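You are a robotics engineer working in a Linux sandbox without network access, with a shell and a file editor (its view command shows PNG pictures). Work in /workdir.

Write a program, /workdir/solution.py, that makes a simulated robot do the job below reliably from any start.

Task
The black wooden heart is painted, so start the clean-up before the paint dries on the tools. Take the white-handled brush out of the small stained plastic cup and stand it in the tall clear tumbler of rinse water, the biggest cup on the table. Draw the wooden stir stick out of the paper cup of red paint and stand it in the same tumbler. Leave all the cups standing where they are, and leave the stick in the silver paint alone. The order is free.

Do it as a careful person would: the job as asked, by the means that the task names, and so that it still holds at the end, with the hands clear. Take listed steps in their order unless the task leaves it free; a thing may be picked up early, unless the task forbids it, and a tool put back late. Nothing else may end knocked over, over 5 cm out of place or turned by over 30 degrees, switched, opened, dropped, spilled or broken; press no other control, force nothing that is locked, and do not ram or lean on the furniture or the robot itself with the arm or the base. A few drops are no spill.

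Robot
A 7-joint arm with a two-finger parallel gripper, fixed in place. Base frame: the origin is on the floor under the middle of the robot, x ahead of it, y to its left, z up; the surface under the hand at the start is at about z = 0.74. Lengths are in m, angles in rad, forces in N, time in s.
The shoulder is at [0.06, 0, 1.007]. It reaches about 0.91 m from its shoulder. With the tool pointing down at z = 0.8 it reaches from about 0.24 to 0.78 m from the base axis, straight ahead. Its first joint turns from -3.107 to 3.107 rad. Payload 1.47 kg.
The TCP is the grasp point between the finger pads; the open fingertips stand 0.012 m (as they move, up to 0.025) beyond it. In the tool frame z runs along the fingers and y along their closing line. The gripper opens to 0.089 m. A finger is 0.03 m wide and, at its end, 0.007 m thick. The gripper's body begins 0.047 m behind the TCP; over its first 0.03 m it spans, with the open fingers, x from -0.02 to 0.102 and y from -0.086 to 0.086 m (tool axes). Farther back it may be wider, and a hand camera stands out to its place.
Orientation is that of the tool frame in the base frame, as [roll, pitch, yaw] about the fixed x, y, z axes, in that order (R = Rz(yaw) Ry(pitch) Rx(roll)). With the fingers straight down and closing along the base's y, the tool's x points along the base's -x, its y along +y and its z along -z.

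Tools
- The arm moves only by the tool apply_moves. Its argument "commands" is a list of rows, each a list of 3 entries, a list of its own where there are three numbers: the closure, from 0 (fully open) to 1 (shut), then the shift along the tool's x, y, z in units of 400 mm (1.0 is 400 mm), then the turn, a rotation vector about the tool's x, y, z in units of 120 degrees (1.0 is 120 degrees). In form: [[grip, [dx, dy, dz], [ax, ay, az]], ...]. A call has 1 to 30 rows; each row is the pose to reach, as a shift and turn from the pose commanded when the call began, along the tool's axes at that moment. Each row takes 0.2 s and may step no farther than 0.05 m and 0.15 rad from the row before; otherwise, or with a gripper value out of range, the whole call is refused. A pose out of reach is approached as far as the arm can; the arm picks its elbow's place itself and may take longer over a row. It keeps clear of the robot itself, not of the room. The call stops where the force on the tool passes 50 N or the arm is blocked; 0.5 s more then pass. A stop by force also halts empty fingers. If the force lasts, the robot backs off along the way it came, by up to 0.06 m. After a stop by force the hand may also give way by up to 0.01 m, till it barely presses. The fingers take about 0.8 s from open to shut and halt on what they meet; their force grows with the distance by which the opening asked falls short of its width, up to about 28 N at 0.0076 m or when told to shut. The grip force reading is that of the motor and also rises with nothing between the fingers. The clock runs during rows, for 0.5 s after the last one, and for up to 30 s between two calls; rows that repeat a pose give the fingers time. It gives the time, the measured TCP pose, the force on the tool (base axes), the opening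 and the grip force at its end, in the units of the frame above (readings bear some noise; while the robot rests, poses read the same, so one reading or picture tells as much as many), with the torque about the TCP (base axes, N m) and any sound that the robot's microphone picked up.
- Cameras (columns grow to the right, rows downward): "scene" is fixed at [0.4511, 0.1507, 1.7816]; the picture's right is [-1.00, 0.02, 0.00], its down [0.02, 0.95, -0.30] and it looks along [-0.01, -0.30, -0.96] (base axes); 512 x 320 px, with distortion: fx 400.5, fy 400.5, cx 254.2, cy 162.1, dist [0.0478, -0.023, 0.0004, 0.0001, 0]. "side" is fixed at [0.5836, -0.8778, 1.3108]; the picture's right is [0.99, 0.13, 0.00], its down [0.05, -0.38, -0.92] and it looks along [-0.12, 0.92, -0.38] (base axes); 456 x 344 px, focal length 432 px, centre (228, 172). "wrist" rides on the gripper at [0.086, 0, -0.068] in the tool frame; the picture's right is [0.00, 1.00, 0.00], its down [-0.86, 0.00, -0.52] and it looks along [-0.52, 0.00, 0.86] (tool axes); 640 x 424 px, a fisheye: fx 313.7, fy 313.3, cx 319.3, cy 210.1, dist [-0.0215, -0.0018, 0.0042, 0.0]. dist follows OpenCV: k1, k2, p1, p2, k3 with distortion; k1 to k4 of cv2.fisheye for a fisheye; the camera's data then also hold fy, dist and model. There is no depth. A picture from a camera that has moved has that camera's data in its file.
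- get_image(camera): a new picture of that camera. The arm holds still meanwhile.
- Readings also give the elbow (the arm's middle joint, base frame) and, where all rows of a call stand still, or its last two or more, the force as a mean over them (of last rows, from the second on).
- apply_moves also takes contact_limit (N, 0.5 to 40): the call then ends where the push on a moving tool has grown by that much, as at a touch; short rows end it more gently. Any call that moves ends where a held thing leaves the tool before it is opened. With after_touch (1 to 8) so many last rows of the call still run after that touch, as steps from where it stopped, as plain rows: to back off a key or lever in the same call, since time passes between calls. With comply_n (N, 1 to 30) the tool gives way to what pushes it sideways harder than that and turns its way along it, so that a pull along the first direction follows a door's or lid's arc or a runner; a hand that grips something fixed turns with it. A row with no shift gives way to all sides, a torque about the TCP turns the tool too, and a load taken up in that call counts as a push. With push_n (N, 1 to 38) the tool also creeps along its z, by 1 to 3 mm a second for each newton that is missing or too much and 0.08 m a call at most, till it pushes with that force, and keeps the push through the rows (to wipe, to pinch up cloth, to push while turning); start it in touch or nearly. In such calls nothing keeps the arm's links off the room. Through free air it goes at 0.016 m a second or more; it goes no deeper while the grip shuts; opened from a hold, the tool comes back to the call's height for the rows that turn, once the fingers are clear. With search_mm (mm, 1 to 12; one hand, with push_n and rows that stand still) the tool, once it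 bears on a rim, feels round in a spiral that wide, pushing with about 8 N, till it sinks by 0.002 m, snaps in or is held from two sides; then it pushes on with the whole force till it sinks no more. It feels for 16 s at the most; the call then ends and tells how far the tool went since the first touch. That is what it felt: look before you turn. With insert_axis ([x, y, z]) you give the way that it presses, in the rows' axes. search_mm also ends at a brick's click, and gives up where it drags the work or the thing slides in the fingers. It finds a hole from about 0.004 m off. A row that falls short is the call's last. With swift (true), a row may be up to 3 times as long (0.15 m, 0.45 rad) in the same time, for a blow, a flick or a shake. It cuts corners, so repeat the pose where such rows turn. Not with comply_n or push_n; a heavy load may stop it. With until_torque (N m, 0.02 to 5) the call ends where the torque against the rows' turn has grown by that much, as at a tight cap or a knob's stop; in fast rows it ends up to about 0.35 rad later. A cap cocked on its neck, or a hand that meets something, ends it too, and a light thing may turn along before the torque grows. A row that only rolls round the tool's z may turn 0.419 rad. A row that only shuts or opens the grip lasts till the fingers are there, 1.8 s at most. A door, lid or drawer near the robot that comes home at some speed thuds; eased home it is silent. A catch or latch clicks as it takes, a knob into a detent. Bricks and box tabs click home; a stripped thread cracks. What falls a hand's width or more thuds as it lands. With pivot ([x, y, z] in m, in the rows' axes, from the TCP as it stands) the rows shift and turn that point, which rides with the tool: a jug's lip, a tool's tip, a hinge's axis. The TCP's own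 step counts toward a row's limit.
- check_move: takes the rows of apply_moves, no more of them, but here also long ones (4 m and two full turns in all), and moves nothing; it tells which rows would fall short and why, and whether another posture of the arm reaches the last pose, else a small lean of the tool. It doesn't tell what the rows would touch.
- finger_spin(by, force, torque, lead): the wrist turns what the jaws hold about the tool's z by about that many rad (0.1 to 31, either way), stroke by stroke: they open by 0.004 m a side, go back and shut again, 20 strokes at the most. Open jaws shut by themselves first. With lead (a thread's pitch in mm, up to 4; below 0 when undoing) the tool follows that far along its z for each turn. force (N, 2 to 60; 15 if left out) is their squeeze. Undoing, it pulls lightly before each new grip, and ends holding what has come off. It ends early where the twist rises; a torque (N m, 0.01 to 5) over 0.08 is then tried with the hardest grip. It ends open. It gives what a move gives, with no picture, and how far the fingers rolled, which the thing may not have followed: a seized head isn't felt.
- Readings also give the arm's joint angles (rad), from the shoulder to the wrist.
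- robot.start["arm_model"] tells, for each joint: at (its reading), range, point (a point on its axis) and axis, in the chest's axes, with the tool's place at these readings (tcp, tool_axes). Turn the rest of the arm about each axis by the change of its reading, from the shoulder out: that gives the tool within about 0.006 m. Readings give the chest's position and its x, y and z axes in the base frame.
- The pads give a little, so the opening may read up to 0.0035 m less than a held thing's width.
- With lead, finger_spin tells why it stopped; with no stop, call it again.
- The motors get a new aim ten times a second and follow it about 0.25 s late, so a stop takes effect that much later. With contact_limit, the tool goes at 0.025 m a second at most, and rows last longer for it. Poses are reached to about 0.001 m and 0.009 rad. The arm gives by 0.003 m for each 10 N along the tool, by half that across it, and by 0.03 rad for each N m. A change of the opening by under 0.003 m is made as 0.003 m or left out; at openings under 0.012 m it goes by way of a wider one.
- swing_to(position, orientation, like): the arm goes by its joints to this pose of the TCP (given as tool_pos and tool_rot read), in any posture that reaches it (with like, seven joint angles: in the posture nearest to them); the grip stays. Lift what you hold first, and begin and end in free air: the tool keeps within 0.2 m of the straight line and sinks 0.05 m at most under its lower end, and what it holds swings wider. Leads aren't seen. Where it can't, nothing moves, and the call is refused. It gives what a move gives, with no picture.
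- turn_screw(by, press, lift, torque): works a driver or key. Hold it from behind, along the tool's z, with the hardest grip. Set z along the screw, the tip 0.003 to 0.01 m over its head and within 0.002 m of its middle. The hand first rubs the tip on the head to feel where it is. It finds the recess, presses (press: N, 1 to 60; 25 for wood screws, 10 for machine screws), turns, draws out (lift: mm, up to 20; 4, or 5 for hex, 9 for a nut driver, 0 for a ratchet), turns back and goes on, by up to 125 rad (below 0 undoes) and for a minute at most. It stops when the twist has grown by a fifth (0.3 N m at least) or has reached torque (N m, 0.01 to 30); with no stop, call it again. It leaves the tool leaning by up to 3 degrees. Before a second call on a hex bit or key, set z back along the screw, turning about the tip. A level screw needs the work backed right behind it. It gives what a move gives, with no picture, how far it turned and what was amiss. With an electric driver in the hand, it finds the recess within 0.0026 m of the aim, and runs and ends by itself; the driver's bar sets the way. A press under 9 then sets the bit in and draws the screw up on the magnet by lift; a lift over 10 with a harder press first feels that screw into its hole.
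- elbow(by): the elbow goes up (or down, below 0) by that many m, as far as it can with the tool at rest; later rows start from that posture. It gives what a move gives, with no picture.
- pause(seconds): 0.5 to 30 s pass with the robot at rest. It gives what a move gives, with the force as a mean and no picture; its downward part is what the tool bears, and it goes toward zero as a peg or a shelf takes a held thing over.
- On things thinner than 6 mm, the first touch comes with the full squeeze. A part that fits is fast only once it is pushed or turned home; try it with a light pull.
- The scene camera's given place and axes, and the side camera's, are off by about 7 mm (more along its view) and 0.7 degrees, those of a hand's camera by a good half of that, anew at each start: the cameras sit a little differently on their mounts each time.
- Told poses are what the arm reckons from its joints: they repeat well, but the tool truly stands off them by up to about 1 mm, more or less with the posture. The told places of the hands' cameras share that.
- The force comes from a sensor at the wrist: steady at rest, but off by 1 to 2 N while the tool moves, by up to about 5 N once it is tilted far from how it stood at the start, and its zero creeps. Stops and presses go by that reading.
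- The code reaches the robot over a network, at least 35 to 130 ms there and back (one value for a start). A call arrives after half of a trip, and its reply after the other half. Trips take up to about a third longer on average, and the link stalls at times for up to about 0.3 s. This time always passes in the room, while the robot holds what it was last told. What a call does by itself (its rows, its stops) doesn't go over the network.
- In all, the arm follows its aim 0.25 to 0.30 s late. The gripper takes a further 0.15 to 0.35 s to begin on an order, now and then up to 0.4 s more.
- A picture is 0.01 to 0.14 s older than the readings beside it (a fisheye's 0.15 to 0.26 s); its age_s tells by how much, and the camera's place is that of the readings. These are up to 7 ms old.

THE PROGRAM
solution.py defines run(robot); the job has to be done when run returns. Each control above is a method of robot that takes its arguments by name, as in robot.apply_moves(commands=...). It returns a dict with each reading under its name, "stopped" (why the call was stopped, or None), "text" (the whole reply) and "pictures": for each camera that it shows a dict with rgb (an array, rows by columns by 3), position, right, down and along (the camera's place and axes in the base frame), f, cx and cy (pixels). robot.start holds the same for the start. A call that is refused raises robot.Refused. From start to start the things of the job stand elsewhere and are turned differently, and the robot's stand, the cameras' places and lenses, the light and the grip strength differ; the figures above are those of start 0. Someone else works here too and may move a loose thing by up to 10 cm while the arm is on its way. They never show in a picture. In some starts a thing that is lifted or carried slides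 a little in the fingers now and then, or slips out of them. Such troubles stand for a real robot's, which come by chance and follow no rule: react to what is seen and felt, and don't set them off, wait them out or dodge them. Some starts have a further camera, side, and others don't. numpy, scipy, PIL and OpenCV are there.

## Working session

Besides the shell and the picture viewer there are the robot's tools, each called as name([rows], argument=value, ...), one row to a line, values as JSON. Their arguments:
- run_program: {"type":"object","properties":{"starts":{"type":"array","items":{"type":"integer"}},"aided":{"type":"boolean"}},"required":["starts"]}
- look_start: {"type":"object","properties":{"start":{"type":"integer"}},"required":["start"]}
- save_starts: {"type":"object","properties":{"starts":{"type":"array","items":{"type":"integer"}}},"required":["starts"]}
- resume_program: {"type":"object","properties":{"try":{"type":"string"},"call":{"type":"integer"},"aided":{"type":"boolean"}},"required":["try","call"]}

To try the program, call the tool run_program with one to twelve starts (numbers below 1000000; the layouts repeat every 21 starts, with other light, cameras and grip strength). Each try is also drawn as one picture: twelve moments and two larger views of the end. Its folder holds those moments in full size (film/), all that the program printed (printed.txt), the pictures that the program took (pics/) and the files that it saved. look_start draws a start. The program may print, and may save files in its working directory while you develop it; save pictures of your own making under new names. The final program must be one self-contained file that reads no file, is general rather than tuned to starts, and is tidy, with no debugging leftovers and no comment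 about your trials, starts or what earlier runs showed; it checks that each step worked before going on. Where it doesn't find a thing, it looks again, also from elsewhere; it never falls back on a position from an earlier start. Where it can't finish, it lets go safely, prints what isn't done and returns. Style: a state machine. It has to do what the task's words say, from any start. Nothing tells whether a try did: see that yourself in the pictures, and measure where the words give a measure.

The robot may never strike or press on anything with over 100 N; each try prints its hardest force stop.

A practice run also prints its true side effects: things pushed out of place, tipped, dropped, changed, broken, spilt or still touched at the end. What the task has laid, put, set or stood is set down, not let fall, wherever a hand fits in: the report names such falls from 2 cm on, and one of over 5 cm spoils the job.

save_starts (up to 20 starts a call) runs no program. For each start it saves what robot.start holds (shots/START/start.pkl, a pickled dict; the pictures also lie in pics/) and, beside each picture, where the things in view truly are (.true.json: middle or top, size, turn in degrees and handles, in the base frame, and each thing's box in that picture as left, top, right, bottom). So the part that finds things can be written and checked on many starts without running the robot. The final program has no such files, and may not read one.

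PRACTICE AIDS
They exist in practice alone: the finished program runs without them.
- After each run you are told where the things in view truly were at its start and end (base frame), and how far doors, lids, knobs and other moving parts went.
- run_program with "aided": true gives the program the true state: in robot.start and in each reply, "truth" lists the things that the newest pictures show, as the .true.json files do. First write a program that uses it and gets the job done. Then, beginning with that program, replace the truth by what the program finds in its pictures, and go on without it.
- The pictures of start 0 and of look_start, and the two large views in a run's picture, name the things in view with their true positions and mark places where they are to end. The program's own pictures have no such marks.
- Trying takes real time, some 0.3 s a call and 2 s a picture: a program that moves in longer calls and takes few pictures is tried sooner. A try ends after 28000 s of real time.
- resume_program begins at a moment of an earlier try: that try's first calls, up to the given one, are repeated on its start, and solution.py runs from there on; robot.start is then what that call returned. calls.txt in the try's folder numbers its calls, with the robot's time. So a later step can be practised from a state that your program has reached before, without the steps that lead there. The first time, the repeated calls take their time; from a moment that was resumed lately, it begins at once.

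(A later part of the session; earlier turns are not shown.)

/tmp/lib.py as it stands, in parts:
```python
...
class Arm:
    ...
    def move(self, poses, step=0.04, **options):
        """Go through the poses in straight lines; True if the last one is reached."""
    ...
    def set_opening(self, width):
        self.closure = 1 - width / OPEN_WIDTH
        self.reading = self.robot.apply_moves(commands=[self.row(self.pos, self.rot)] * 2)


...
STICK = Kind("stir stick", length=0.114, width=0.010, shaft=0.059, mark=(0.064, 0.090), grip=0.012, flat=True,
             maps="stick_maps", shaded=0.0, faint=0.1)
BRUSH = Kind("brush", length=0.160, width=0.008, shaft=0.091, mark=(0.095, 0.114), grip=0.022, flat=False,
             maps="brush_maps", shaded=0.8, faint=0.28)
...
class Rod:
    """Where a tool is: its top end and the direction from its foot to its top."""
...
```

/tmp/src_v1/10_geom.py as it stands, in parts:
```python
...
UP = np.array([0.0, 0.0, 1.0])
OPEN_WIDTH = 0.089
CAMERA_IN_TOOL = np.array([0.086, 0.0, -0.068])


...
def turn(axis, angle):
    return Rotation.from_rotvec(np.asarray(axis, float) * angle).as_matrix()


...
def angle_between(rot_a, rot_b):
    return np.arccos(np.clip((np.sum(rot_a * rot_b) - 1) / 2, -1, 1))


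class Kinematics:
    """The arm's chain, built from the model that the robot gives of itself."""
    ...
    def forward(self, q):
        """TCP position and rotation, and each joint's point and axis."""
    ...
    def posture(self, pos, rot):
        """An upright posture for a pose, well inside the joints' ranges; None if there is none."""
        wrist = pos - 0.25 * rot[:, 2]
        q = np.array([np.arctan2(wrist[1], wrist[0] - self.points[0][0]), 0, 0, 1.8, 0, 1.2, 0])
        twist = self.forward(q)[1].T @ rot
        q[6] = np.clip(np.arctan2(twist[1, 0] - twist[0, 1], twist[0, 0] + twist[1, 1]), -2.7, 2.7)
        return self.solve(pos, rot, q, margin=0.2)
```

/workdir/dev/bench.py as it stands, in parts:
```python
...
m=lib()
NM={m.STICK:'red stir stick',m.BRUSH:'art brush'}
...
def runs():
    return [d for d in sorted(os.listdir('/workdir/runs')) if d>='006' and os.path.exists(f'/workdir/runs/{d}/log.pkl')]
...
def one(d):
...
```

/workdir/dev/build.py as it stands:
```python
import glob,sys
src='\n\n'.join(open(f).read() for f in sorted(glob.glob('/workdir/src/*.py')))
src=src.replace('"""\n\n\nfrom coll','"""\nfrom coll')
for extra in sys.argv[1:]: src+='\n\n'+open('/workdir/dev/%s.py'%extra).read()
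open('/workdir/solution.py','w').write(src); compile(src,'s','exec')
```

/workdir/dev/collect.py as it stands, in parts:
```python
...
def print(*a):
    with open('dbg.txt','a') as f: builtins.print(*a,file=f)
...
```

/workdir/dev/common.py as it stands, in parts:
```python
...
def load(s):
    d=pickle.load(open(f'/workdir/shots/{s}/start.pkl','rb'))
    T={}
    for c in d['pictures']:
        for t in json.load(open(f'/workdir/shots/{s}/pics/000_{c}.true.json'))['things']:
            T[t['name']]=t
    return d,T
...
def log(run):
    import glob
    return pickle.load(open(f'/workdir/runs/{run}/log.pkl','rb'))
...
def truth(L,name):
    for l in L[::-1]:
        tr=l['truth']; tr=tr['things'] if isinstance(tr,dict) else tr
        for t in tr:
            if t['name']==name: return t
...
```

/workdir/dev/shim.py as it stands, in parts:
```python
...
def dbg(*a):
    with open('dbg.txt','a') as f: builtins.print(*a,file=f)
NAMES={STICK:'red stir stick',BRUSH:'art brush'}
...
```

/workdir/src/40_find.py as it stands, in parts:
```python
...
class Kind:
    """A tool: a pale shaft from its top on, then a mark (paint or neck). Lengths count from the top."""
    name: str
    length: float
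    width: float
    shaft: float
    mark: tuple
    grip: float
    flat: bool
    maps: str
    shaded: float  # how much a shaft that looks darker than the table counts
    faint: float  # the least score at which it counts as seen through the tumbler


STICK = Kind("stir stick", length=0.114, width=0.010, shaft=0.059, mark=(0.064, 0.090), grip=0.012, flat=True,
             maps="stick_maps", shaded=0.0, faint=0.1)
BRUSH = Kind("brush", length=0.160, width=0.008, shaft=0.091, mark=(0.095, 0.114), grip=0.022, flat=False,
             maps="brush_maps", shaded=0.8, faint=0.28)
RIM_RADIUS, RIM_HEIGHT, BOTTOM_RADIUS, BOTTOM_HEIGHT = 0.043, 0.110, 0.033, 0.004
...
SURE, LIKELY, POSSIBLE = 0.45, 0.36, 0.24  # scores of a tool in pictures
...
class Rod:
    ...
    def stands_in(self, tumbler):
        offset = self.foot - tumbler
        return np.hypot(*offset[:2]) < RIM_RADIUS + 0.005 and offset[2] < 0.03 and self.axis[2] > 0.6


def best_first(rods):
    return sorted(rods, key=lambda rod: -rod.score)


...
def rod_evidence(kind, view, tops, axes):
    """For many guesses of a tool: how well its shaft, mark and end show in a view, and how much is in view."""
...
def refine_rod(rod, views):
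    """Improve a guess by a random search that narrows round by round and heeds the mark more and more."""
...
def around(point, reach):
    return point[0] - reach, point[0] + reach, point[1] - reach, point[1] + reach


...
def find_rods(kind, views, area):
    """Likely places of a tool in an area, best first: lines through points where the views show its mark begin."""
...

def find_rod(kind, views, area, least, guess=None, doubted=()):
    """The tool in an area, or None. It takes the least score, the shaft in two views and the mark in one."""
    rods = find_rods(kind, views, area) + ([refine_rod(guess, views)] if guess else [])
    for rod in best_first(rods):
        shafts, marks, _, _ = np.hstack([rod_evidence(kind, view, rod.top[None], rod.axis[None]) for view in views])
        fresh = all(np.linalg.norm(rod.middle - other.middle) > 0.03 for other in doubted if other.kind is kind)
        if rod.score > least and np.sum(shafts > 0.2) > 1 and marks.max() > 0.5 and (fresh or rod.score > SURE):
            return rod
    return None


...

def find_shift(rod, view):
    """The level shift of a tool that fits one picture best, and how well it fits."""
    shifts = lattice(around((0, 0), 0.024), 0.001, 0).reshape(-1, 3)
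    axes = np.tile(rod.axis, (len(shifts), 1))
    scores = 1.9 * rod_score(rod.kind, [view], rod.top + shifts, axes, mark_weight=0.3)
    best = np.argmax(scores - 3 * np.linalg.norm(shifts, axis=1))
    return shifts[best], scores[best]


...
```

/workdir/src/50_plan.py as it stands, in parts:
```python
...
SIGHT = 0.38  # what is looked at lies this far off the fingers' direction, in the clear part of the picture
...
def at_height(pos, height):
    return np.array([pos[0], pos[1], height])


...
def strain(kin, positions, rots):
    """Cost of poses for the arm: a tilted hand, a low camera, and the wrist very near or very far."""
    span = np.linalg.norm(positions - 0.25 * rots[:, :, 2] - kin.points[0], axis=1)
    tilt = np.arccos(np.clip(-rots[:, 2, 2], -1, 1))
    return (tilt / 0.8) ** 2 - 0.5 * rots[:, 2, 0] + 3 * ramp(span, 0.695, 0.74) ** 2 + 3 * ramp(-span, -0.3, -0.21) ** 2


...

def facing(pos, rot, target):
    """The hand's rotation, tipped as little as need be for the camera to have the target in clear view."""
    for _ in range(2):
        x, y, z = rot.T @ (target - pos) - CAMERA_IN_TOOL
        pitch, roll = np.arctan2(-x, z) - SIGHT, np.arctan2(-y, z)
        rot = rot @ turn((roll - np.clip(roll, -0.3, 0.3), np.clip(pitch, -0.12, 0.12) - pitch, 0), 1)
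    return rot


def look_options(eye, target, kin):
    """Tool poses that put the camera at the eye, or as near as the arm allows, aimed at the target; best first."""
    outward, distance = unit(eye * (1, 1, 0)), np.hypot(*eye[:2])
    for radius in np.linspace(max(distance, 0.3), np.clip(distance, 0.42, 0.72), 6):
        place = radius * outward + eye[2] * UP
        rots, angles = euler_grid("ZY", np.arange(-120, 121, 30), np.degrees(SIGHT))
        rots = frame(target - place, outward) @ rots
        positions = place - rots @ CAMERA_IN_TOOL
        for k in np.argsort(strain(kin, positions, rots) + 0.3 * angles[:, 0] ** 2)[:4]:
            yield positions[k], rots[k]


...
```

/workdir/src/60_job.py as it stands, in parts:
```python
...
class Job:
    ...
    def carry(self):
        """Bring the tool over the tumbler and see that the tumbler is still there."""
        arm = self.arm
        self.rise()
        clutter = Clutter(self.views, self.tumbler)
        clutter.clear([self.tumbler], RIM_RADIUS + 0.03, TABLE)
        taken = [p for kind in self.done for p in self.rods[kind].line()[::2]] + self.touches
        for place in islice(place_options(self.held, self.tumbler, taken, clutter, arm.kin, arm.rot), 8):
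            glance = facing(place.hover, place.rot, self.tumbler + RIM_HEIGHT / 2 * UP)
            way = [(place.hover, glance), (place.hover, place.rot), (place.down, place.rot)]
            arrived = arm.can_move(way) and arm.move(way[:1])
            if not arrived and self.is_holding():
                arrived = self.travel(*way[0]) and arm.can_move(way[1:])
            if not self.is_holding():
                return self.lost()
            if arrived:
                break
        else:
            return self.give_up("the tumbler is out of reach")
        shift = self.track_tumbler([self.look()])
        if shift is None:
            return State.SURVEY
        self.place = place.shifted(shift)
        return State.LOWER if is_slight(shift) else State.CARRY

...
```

```bash
cd /workdir; python3 - <<'E'
s=open('src/40_find.py').read()
s=s.replace("    faint: float  # the least score at which it counts as seen through the tumbler\n","").replace(", faint=0.1)",")").replace(", faint=0.28)",")")
i=s.index("def find_rod(kind"); j=s.index("def find_shift")
s=s[:i]+'''def shafts_and_marks(rod, views):
    return np.hstack([rod_evidence(rod.kind, view, rod.top[None], rod.axis[None])[:2] for view in views])


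def find_rod(kind, views, area, least, guess=None, doubted=()):
    """The tool in an area, or None. It takes the least score, the shaft in two views and the mark in one."""
    for rod in best_first(find_rods(kind, views, area) + ([refine_rod(guess, views)] if guess else [])):
        shafts, marks = shafts_and_marks(rod, views)
        fresh = all(np.linalg.norm(rod.middle - other.middle) > 0.03 for other in doubted if other.kind is kind)
        if rod.score > least and np.sum(shafts > 0.2) > 1 and marks.max() > 0.5 and (fresh or rod.score > SURE):
            return rod
    return None


def find_standing(kind, views, tumbler):
    """The tool as it stands in the tumbler, or None. Little else is in there, so a faint shaft with a mark will do."""
    for rod in find_rods(kind, views, around(tumbler, 0.05)):
        if rod.stands_in(tumbler) and rod.score * shafts_and_marks(rod, views)[1].mean() > 0.1:
            return rod
    return None


'''+s[j:]
open('src/40_find.py','w').write(s)

s=open('src/50_plan.py').read()
i=s.index("def facing"); j=s.index("def look_options")
s=s[:i]+'''def glance_pose(pos, rot, target):
    """The pose with the hand tipped at the wrist, as little as need be, for a clear view of the target."""
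    wrist = pos - WRIST_LENGTH * rot[:, 2]
    for _ in range(4):
        x, y, z = rot.T @ (target - pos) - CAMERA_IN_TOOL
        pitch, roll = np.arctan2(-x, z) - SIGHT, np.arctan2(-y, z)
        rot = rot @ turn((roll - np.clip(roll, -0.3, 0.3), np.clip(pitch, -0.12, 0.12) - pitch, 0), 0.6)
        pos = at_height(wrist + WRIST_LENGTH * rot[:, 2], pos[2])
    return pos, rot


'''+s[j:]
s=s.replace("positions - 0.25 * rots[:, :, 2]","positions - WRIST_LENGTH * rots[:, :, 2]")
open('src/50_plan.py','w').write(s)
s=open('src/10_geom.py').read()
s=s.replace("OPEN_WIDTH = 0.089\n","OPEN_WIDTH = 0.089\nWRIST_LENGTH = 0.25\n").replace("pos - 0.25 * rot[:, 2]","pos - WRIST_LENGTH * rot[:, 2]")
open('src/10_geom.py','w').write(s)
s=open('src/60_job.py').read()
s=s.replace('''            glance = facing(place.hover, place.rot, self.tumbler + RIM_HEIGHT / 2 * UP)
            way = [(place.hover, glance), (place.hover, place.rot), (place.down, place.rot)]
''','''            glance = glance_pose(place.hover, place.rot, self.tumbler + RIM_HEIGHT / 2 * UP)
            way = [glance, (place.hover, place.rot), (place.down, place.rot)]
''')
open('src/60_job.py','w').write(s)
E
cd dev; cat > t12.py <<'E'
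from bench import *
L=log('012_start47'); kin=m.Kinematics(load(0)[0]); q=kin.at; p,r,P,A=kin.forward(q); print(((P-p)@r).round(3))
for l in L:
    if l['tag']=='carry':
        pos,rot=l['tool']; t=np.array([0.383,-0.243,0.795]); p,r=m.glance_pose(pos,rot,t); x,y,z=r.T@(t-p)-m.CAMERA_IN_TOOL
        print(np.degrees([m.angle_between(r,rot),np.arctan2(-x,z),np.arctan2(-y,z)]).round(), r[:,2],p-pos)
E
python3 t12.py; cd ..; python3 dev/build.py shim
```

```text
[[ 0.419  0.208  0.15 ]
 [ 0.419  0.208  0.15 ]
 [ 0.416  0.206 -0.143]
 [ 0.368  0.183 -0.142]
 [ 0.068  0.034 -0.247]
 [ 0.068  0.034 -0.247]
 [-0.    -0.    -0.15 ]]
[ 1. 15. -0.] [-0.0306 -0.0516 -0.9982] [0.0012 0.0021 0.    ]
[19. 15. -2.] [ 0.1508  0.0813 -0.9852] [-0.0679 -0.0387  0.    ]
[ 32.  15. -12.] [-0.1012  0.1159 -0.9881] [-0.1295 -0.0307  0.    ]
[18. 15.  1.] [-0.1939  0.1571 -0.9684] [ 0.0341 -0.0649  0.    ]
[20. 15.  3.] [-0.1243  0.1213 -0.9848] [ 0.039  -0.0711  0.    ]
[20. 15.  3.] [-0.1291  0.1158 -0.9848] [ 0.0395 -0.0715  0.    ]
[20. 15.  3.] [-0.1278  0.1144 -0.9852] [ 0.0394 -0.0716  0.    ]
[20. 15.  3.] [-0.127   0.1142 -0.9853] [ 0.0394 -0.0715  0.    ]
[20. 15.  2.] [-0.1282  0.1211 -0.9843] [ 0.0392 -0.0715  0.    ]
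```

run_program(starts=[59,61,64,65,66,67,68,69,70,71], aided=true)

```text
start 59: the program ran to its end; ended at 121 s after 75 calls; force stops 0; side effects: none; picture: runs/014_start59/film.png
truly, at the start (base frame, m): art brush middle [0.822, -0.117, 0.814], turned 179.0 degrees; rinse cup middle [0.408, -0.625, 0.795], turned -163.0 degrees; red stir stick middle [0.577, -0.204, 0.791], turned -20.0 degrees; gold paint flip lid middle [0.532, -0.404, 0.836], turned to -0.0 degrees (shut 0.0, open 150.0); gold paint cap middle [0.532, -0.404, 0.824], turned -1.0 degrees; pearl paint flip lid middle [0.557, -0.348, 0.836], turned to -0.0 degrees (shut 0.0, open 150.0); pearl paint cap middle [0.557, -0.348, 0.824], turned -5.0 degrees; gold paint bottle middle [0.532, -0.404, 0.784], turned -1.0 degrees; pearl paint bottle middle [0.557, -0.348, 0.784], turned -5.0 degrees
truly, at the end (base frame, m): art brush middle [0.391, -0.619, 0.814], turned 164.0 degrees; rinse cup middle [0.408, -0.625, 0.795], turned -163.0 degrees; red stir stick middle [0.407, -0.621, 0.79], turned 61.0 degrees; gold paint flip lid middle [0.532, -0.404, 0.836], turned to -0.0 degrees (shut 0.0, open 150.0); gold paint cap middle [0.532, -0.404, 0.824], turned -1.0 degrees; gold paint bottle middle [0.532, -0.404, 0.784], turned -1.0 degrees; pearl paint flip lid middle [0.557, -0.348, 0.836], turned to -0.0 degrees (shut 0.0, open 150.0); pearl paint cap middle [0.557, -0.348, 0.824], turned -5.0 degrees; pearl paint bottle middle [0.557, -0.348, 0.784], turned -5.0 degrees; portion cup middle [0.691, -0.549, 0.766], turned 157.0 degrees; portion cup middle [0.694, -0.421, 0.766], turned 161.0 degrees
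truly, parts that move: gold paint flip lid turns from 0 (shut) to 150 (open) degrees: -0 at the start, -0 to -0 on the way, -0 at the end; pearl paint flip lid turns from 0 (shut) to 150 (open) degrees: -0 at the start, -0 to -0 on the way, -0 at the end
The stir stick stands in the tumbler.
The brush stands in the tumbler.

start 61: the program ran to its end; ended at 123 s after 72 calls; force stops 0; side effects: none; picture: runs/014_start61/film.png
truly, at the start (base frame, m): art brush middle [0.822, -0.117, 0.814], turned 179.0 degrees; rinse cup middle [0.417, -0.539, 0.795], turned 153.0 degrees; red stir stick middle [0.577, -0.204, 0.791], turned -20.0 degrees
truly, at the end (base frame, m): art brush middle [0.447, -0.54, 0.822], turned 158.0 degrees; rinse cup middle [0.417, -0.539, 0.795], turned 153.0 degrees; red stir stick middle [0.414, -0.541, 0.79], turned -37.0 degrees; gold paint flip lid middle [0.532, -0.404, 0.836], turned to -0.0 degrees (shut 0.0, open 150.0); gold paint cap middle [0.532, -0.404, 0.824], turned -1.0 degrees; pearl paint flip lid middle [0.557, -0.348, 0.836], turned to -0.0 degrees (shut 0.0, open 150.0); gold paint bottle middle [0.532, -0.404, 0.784], turned -1.0 degrees; pearl paint cap middle [0.557, -0.348, 0.824], turned -5.0 degrees; pearl paint bottle middle [0.557, -0.348, 0.784], turned -5.0 degrees; portion cup middle [0.691, -0.549, 0.766], turned 157.0 degrees; portion cup middle [0.694, -0.421, 0.766], turned 161.0 degrees
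truly, parts that move: pearl paint flip lid turns from 0 (shut) to 150 (open) degrees: -0 at the start, -0 to -0 on the way, -0 at the end; gold paint flip lid turns from 0 (shut) to 150 (open) degrees: -0 at the start, -0 to -0 on the way, -0 at the end
The stir stick stands in the tumbler.
The brush stands in the tumbler.

start 64: the program ran to its end; ended at 125 s after 80 calls; force stops 0; side effects: none; picture: runs/014_start64/film.png
truly, at the start (base frame, m): art brush middle [0.822, -0.117, 0.814], turned 179.0 degrees; rinse cup middle [0.309, -0.179, 0.795], turned -164.0 degrees; red stir stick middle [0.577, -0.204, 0.791], turned -20.0 degrees; tote lid middle [0.525, 0.395, 0.886], turned -90.0 degrees; red paint tube middle [0.623, -0.09, 0.83], turned 173.0 degrees; texture paste tube middle [0.68, -0.061, 0.837], turned 169.0 degrees
truly, at the end (base frame, m): art brush middle [0.332, -0.182, 0.819], turned -137.0 degrees; rinse cup middle [0.309, -0.179, 0.795], turned -164.0 degrees; red stir stick middle [0.306, -0.18, 0.79], turned -76.0 degrees; pearl paint flip lid middle [0.557, -0.348, 0.836], turned to -0.0 degrees (shut 0.0, open 150.0); pearl paint cap middle [0.557, -0.348, 0.824], turned -5.0 degrees; gold paint flip lid middle [0.532, -0.404, 0.836], turned to -0.0 degrees (shut 0.0, open 150.0); gold paint cap middle [0.532, -0.404, 0.824], turned -1.0 degrees; red paint cup middle [0.586, -0.189, 0.768], turned -6.0 degrees; red paint tube middle [0.623, -0.09, 0.83], turned 173.0 degrees; pearl paint bottle middle [0.557, -0.348, 0.784], turned -5.0 degrees; gold paint bottle middle [0.532, -0.404, 0.784], turned -1.0 degrees
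truly, parts that move: pearl paint flip lid turns from 0 (shut) to 150 (open) degrees: -0 at the start, -0 to -0 on the way, -0 at the end; gold paint flip lid turns from 0 (shut) to 150 (open) degrees: -0 at the start, -0 to -0 on the way, -0 at the end
The stir stick stands in the tumbler.
The brush stands in the tumbler.

start 65: the program ran to its end; ended at 117 s after 78 calls; force stops 0; side effects: none; picture: runs/014_start65/film.png
truly, at the start (base frame, m): art brush middle [0.872, -0.067, 0.814], turned 179.0 degrees; rinse cup middle [0.294, -0.139, 0.795], turned 117.0 degrees; red stir stick middle [0.627, -0.154, 0.791], turned -20.0 degrees; pearl paint flip lid middle [0.607, -0.298, 0.836], turned to -0.0 degrees (shut 0.0, open 150.0); pearl paint cap middle [0.607, -0.298, 0.824], turned -5.0 degrees; red paint tube middle [0.673, -0.04, 0.83], turned 173.0 degrees; red paint cup middle [0.635, -0.139, 0.768], turned -6.0 degrees; gold paint flip lid middle [0.582, -0.354, 0.836], turned to -0.0 degrees (shut 0.0, open 150.0); gold paint cap middle [0.582, -0.354, 0.824], turned -1.0 degrees; pearl paint bottle middle [0.607, -0.298, 0.784], turned -5.0 degrees; texture paste tube middle [0.73, -0.011, 0.837], turned 169.0 degrees; gold paint cup middle [0.697, -0.158, 0.768], turned -10.0 degrees; gold paint bottle middle [0.582, -0.354, 0.784], turned -1.0 degrees; tube cap middle [0.673, -0.04, 0.751], turned 173.0 degrees; silver stir stick middle [0.782, -0.096, 0.791], turned 87.0 degrees; tube cap middle [0.73, -0.011, 0.754], turned 169.0 degrees
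truly, at the end (base frame, m): art brush middle [0.294, -0.11, 0.822], turned -117.0 degrees; rinse cup middle [0.294, -0.139, 0.795], turned 117.0 degrees; red stir stick middle [0.293, -0.147, 0.791], turned -180.0 degrees; pearl paint flip lid middle [0.607, -0.298, 0.836], turned to -0.0 degrees (shut 0.0, open 150.0); pearl paint cap middle [0.607, -0.298, 0.824], turned -5.0 degrees; gold paint flip lid middle [0.582, -0.354, 0.836], turned to -0.0 degrees (shut 0.0, open 150.0)
truly, parts that move: pearl paint flip lid turns from 0 (shut) to 150 (open) degrees: -0 at the start, -0 to -0 on the way, -0 at the end; gold paint flip lid turns from 0 (shut) to 150 (open) degrees: -0 at the start, -0 to -0 on the way, -0 at the end
The stir stick stands in the tumbler.
The brush stands in the tumbler.

start 66: the program ran to its end; ended at 127 s after 76 calls; force stops 0; side effects: none; picture: runs/014_start66/film.png
truly, at the start (base frame, m): art brush middle [0.822, -0.067, 0.814], turned 179.0 degrees; rinse cup middle [0.315, -0.122, 0.795], turned -78.0 degrees; red stir stick middle [0.577, -0.154, 0.791], turned -20.0 degrees; pearl paint flip lid middle [0.557, -0.298, 0.836], turned to -0.0 degrees (shut 0.0, open 150.0); gold paint flip lid middle [0.532, -0.354, 0.836], turned to -0.0 degrees (shut 0.0, open 150.0); pearl paint cap middle [0.557, -0.298, 0.824], turned -5.0 degrees; gold paint cap middle [0.532, -0.354, 0.824], turned -1.0 degrees; pearl paint bottle middle [0.557, -0.298, 0.784], turned -5.0 degrees; gold paint bottle middle [0.532, -0.354, 0.784], turned -1.0 degrees; red paint cup middle [0.585, -0.139, 0.768], turned -6.0 degrees; red paint tube middle [0.623, -0.04, 0.83], turned 173.0 degrees; gold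 paint cup middle [0.647, -0.158, 0.768], turned -10.0 degrees; texture paste tube middle [0.68, -0.011, 0.837], turned 169.0 degrees
truly, at the end (base frame, m): art brush middle [0.334, -0.102, 0.821], turned -145.0 degrees; rinse cup middle [0.315, -0.122, 0.795], turned -78.0 degrees; red stir stick middle [0.312, -0.127, 0.791], turned -161.0 degrees; pearl paint flip lid middle [0.557, -0.298, 0.836], turned to -0.0 degrees (shut 0.0, open 150.0); pearl paint cap middle [0.557, -0.298, 0.824], turned -5.0 degrees; red paint tube middle [0.623, -0.04, 0.83], turned 173.0 degrees; red paint cup middle [0.586, -0.139, 0.768], turned -7.0 degrees; gold paint flip lid middle [0.532, -0.354, 0.836], turned to -0.0 degrees (shut 0.0, open 150.0); gold paint cap middle [0.532, -0.354, 0.824], turned -1.0 degrees; pearl paint bottle middle [0.557, -0.298, 0.784], turned -5.0 degrees; gold paint bottle middle [0.532, -0.354, 0.784], turned -1.0 degrees; tube cap middle [0.623, -0.04, 0.751], turned 173.0 degrees
truly, parts that move: pearl paint flip lid turns from 0 (shut) to 150 (open) degrees: -0 at the start, -0 to -0 on the way, -0 at the end; gold paint flip lid turns from 0 (shut) to 150 (open) degrees: -0 at the start, -0 to -0 on the way, -0 at the end
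The stir stick stands in the tumbler.
The brush stands in the tumbler.

start 67: the program ran to its end; ended at 117 s after 85 calls; force stops 0; side effects: none; picture: runs/014_start67/film.png
truly, at the start (base frame, m): art brush middle [0.822, -0.067, 0.814], turned 179.0 degrees; rinse cup middle [0.229, -0.063, 0.795], turned 163.0 degrees; red stir stick middle [0.577, -0.154, 0.791], turned -20.0 degrees; pearl paint flip lid middle [0.557, -0.298, 0.836], turned to -0.0 degrees (shut 0.0, open 150.0); pearl paint cap middle [0.557, -0.298, 0.824], turned -5.0 degrees; gold paint flip lid middle [0.532, -0.354, 0.836], turned to -0.0 degrees (shut 0.0, open 150.0); gold paint cap middle [0.532, -0.354, 0.824], turned -1.0 degrees; pearl paint bottle middle [0.557, -0.298, 0.784], turned -5.0 degrees
truly, at the end (base frame, m): art brush middle [0.227, -0.051, 0.813], turned -96.0 degrees; rinse cup middle [0.229, -0.063, 0.795], turned 163.0 degrees; red stir stick middle [0.221, -0.064, 0.791], turned -35.0 degrees
truly, parts that move: pearl paint flip lid turns from 0 (shut) to 150 (open) degrees: -0 at the start, -0 to -0 on the way, -0 at the end; gold paint flip lid turns from 0 (shut) to 150 (open) degrees: -0 at the start, -0 to -0 on the way, -0 at the end
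The stir stick stands in the tumbler.
The brush stands in the tumbler.

start 68: the program ran to its end; ended at 120 s after 72 calls; force stops 0; side effects: none; picture: runs/014_start68/film.png
truly, at the start (base frame, m): art brush middle [0.872, -0.067, 0.814], turned 179.0 degrees; rinse cup middle [0.383, -0.243, 0.795], turned 125.0 degrees; red stir stick middle [0.627, -0.154, 0.791], turned -20.0 degrees; red paint tube middle [0.673, -0.04, 0.83], turned 173.0 degrees; texture paste tube middle [0.73, -0.011, 0.837], turned 169.0 degrees; red paint cup middle [0.635, -0.139, 0.768], turned -6.0 degrees
truly, at the end (base frame, m): art brush middle [0.392, -0.233, 0.813], turned -130.0 degrees; rinse cup middle [0.383, -0.243, 0.795], turned 125.0 degrees; red stir stick middle [0.379, -0.243, 0.79], turned -50.0 degrees; gold paint flip lid middle [0.582, -0.354, 0.836], turned to -0.0 degrees (shut 0.0, open 150.0); pearl paint flip lid middle [0.607, -0.298, 0.836], turned to -0.0 degrees (shut 0.0, open 150.0); gold paint cap middle [0.582, -0.354, 0.824], turned -1.0 degrees; pearl paint cap middle [0.607, -0.298, 0.824], turned -5.0 degrees; gold paint bottle middle [0.582, -0.354, 0.784], turned -1.0 degrees; pearl paint bottle middle [0.607, -0.298, 0.784], turned -5.0 degrees; red paint cup middle [0.635, -0.139, 0.768], turned -6.0 degrees
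truly, parts that move: pearl paint flip lid turns from 0 (shut) to 150 (open) degrees: -0 at the start, -0 to -0 on the way, -0 at the end; gold paint flip lid turns from 0 (shut) to 150 (open) degrees: -0 at the start, -0 to -0 on the way, -0 at the end
The stir stick stands in the tumbler.
The brush stands in the tumbler.

start 69: the program ran to its end; ended at 115 s after 72 calls; force stops 0; side effects: none; picture: runs/014_start69/film.png
truly, at the start (base frame, m): art brush middle [0.822, -0.017, 0.814], turned 179.0 degrees; rinse cup middle [0.366, -0.083, 0.795], turned -12.0 degrees; red stir stick middle [0.577, -0.104, 0.791], turned -20.0 degrees; tote lid middle [0.525, 0.495, 0.886], turned -90.0 degrees
truly, at the end (base frame, m): art brush middle [0.382, -0.065, 0.819], turned -106.0 degrees; rinse cup middle [0.366, -0.083, 0.795], turned -12.0 degrees; red stir stick middle [0.363, -0.085, 0.79], turned -45.0 degrees; pearl paint flip lid middle [0.557, -0.248, 0.836], turned to -0.0 degrees (shut 0.0, open 150.0); pearl paint cap middle [0.557, -0.248, 0.824], turned -5.0 degrees; gold paint flip lid middle [0.532, -0.304, 0.836], turned to -0.0 degrees (shut 0.0, open 150.0); gold paint cap middle [0.532, -0.304, 0.824], turned -1.0 degrees; pearl paint bottle middle [0.557, -0.248, 0.784], turned -5.0 degrees; red paint cup middle [0.586, -0.089, 0.768], turned -6.0 degrees; gold paint bottle middle [0.532, -0.304, 0.784], turned -1.0 degrees; red paint tube middle [0.623, 0.01, 0.83], turned 173.0 degrees; gold paint cup middle [0.647, -0.108, 0.768], turned -10.0 degrees; tube cap middle [0.623, 0.01, 0.751], turned 173.0 degrees
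truly, parts that move: pearl paint flip lid turns from 0 (shut) to 150 (open) degrees: -0 at the start, -0 to -0 on the way, -0 at the end; gold paint flip lid turns from 0 (shut) to 150 (open) degrees: -0 at the start, -0 to -0 on the way, -0 at the end
The stir stick stands in the tumbler.
The brush stands in the tumbler.

start 70: the program ran to its end; ended at 118 s after 72 calls; force stops 0; side effects: none; picture: runs/014_start70/film.png
truly, at the start (base frame, m): art brush middle [0.822, -0.067, 0.814], turned 179.0 degrees; rinse cup middle [0.374, -0.069, 0.795], turned 3.0 degrees; red stir stick middle [0.577, -0.154, 0.791], turned -20.0 degrees; red paint tube middle [0.623, -0.04, 0.83], turned 173.0 degrees; texture paste tube middle [0.68, -0.011, 0.837], turned 169.0 degrees; tube cap middle [0.623, -0.04, 0.751], turned 173.0 degrees; red paint cup middle [0.585, -0.139, 0.768], turned -6.0 degrees; tote lid middle [0.525, 0.445, 0.886], turned -90.0 degrees; tube cap middle [0.68, -0.011, 0.754], turned 169.0 degrees
truly, at the end (base frame, m): art brush middle [0.371, -0.04, 0.822], turned -113.0 degrees; rinse cup middle [0.374, -0.069, 0.795], turned 3.0 degrees; red stir stick middle [0.373, -0.072, 0.791], turned -145.0 degrees; pearl paint flip lid middle [0.557, -0.298, 0.836], turned to -0.0 degrees (shut 0.0, open 150.0); red paint tube middle [0.623, -0.04, 0.83], turned 173.0 degrees; pearl paint cap middle [0.557, -0.298, 0.824], turned -5.0 degrees; red paint cup middle [0.585, -0.139, 0.768], turned -6.0 degrees; gold paint flip lid middle [0.532, -0.354, 0.836], turned to -0.0 degrees (shut 0.0, open 150.0); gold paint cap middle [0.532, -0.354, 0.824], turned -1.0 degrees; pearl paint bottle middle [0.557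, -0.298, 0.784], turned -5.0 degrees; tube cap middle [0.623, -0.04, 0.751], turned 173.0 degrees; texture paste tube middle [0.68, -0.011, 0.837], turned 169.0 degrees; gold paint bottle middle [0.532, -0.354, 0.784], turned -1.0 degrees; gold paint cup middle [0.647, -0.158, 0.768], turned -10.0 degrees
truly, parts that move: pearl paint flip lid turns from 0 (shut) to 150 (open) degrees: -0 at the start, -0 to -0 on the way, -0 at the end; gold paint flip lid turns from 0 (shut) to 150 (open) degrees: -0 at the start, -0 to -0 on the way, -0 at the end
The stir stick stands in the tumbler.
The brush stands in the tumbler.

start 71: the program ran to its end; ended at 115 s after 76 calls; force stops 0; side effects: none; picture: runs/014_start71/film.png
truly, at the start (base frame, m): art brush middle [0.872, -0.017, 0.814], turned 179.0 degrees; rinse cup middle [0.399, -0.092, 0.795], turned -33.0 degrees; red stir stick middle [0.627, -0.104, 0.791], turned -20.0 degrees; gold paint flip lid middle [0.582, -0.304, 0.836], turned to -0.0 degrees (shut 0.0, open 150.0); gold paint cap middle [0.582, -0.304, 0.824], turned -1.0 degrees; pearl paint flip lid middle [0.607, -0.248, 0.836], turned to -0.0 degrees (shut 0.0, open 150.0); pearl paint cap middle [0.607, -0.248, 0.824], turned -5.0 degrees; gold paint bottle middle [0.582, -0.304, 0.784], turned -1.0 degrees; pearl paint bottle middle [0.607, -0.248, 0.784], turned -5.0 degrees
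truly, at the end (base frame, m): art brush middle [0.396, -0.107, 0.813], turned -65.0 degrees; rinse cup middle [0.399, -0.092, 0.795], turned -33.0 degrees; red stir stick middle [0.395, -0.092, 0.791], turned 18.0 degrees; pearl paint flip lid middle [0.607, -0.248, 0.836], turned to -0.0 degrees (shut 0.0, open 150.0); pearl paint cap middle [0.607, -0.248, 0.824], turned -5.0 degrees; red paint cup middle [0.637, -0.089, 0.768], turned -7.0 degrees; red paint tube middle [0.673, 0.01, 0.83], turned 173.0 degrees; gold paint flip lid middle [0.582, -0.304, 0.836], turned to -0.0 degrees (shut 0.0, open 150.0); gold paint cap middle [0.582, -0.304, 0.824], turned -1.0 degrees; pearl paint bottle middle [0.607, -0.248, 0.784], turned -5.0 degrees; gold paint bottle middle [0.582, -0.304, 0.784], turned -1.0 degrees
truly, parts that move: gold paint flip lid turns from 0 (shut) to 150 (open) degrees: -0 at the start, -0 to -0 on the way, -0 at the end; pearl paint flip lid turns from 0 (shut) to 150 (open) degrees: -0 at the start, -0 to -0 on the way, -0 at the end
The stir stick stands in the tumbler.
The brush stands in the tumbler.
```

```bash
cd /workdir/dev; cat > slides.py <<'E'
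from bench import *
for d in runs():
    if d<sys.argv[1]: continue
    out={}; tb=[]
    L=log(d)
    for l in L:
        t=truth([l],'rinse cup')
        if t: tb.append(t['centre'][:2])
        if l.get('held') is None: continue
        k=m.BRUSH if l['kind']=='brush' else m.STICK; t=truth([l],NM[k])
        if not t: continue
        pos,rot=l['tool']; h=m.Rod(k,*l['held']); mid=rot.T@(t['centre']-pos); e=mid-h.middle
        out.setdefault(k.name[:2],[]).append('%.0f/%.0f'%(-e@h.axis*1000,np.cross(h.axis,e)[1]*1000))
    mv={}
    for n in ('rinse cup','stained cup','red paint cup','silver paint cup','gold paint cup','texture paste tube','red paint tube','alcohol bottle','pearl paint bottle','gold paint bottle'):
        P=np.array([t['centre'] for l in L for t in [truth([l],n)] if t])
        if len(P) and np.ptp(P,axis=0).max()>0.0035: mv[n]=(P[-1]-P[0]).round(3).tolist()
    print(d,' | '.join(k+' '+' '.join(v[:6]) for k,v in out.items()),mv or '')
E
python3 slides.py 013
```

```text
013_start47 st -4/-0 -4/-0 -3/0 | br 2/0 2/0 2/1 
013_start52 st -4/-1 -3/-1 -4/-1 | br 1/2 3/3 2/3 
013_start56 st 1/0 0/0 0/0 | br 2/3 2/3 2/4 
013_start57 st -3/-1 -1/-1 -2/-1 | br 5/4 5/4 5/4 
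013_start58 st -2/1 -2/1 -2/1 | br 1/2 1/2 1/2 
013_start59 st -1/0 2/0 3/1 
013_start60 st 0/-2 1/-1 0/-2 | br -4/1 -4/2 -4/2 
013_start61 st -2/1 -2/0 -2/1 
013_start62 st 2/2 2/1 1/2 | br -0/6 -1/6 -1/6 
013_start63 st -3/0 -3/1 -4/-0 | br 0/2 1/2 1/2 
014_start59 st -1/-0 -1/-0 -0/-0 | br 0/2 -0/1 1/2 
014_start61 st -3/0 -3/-0 -4/1 | br 5/3 5/4 7/4 
014_start64 st 2/1 2/1 1/1 | br 1/3 1/3 0/3 
014_start65 st -3/2 -2/1 -3/2 | br -0/0 1/1 0/1 
014_start66 st -5/-1 -4/-1 -4/-1 | br -2/-0 -2/-0 -2/0 
014_start67 st 3/4 3/5 2/5 | br 4/-0 4/-0 4/0 
014_start68 st -2/1 -1/1 -2/0 | br 2/2 2/3 2/3 
014_start69 st -3/0 -3/0 -3/1 | br 3/4 2/4 3/4 
014_start70 st -1/-1 -1/-1 -1/-1 | br -1/2 -1/2 -1/2 
014_start71 st 1/-1 -0/-2 -0/-1 | br 8/4 8/4 8/4 
```

```bash
cd /workdir; cat > dev/slip.py <<'E'
DONE=set()
def HOOK(s,n,spy):
    a=s.arm; seed=int(spy.start['pictures']['wrist']['rgb'].astype(int).sum())%100003
    rng=np.random.default_rng(seed); kind=(STICK,BRUSH)[rng.integers(2)]; f=rng.choice([0.0,0.3,0.5,0.7,0.85]); low=rng.random()<0.5
    if n=='carry' and s.kind is kind and not DONE:
        DONE.add(1); dbg('HOOK slip',kind.name,f,low)
        p=at_height(a.pos+(s.tumbler-a.pos)*f,a.pos[2])
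        if f==0: p=s.pick.drawn+(0.02 if low else 0.06)*UP
        a.move([(p,a.rot)]); a.set_opening(0.025); a.set_opening(0)
        t=spy.get_image(camera='scene'); dbg(spy.T[NAMES[kind]])
E
python3 dev/build.py shim slip
```

```text
(no output)
```

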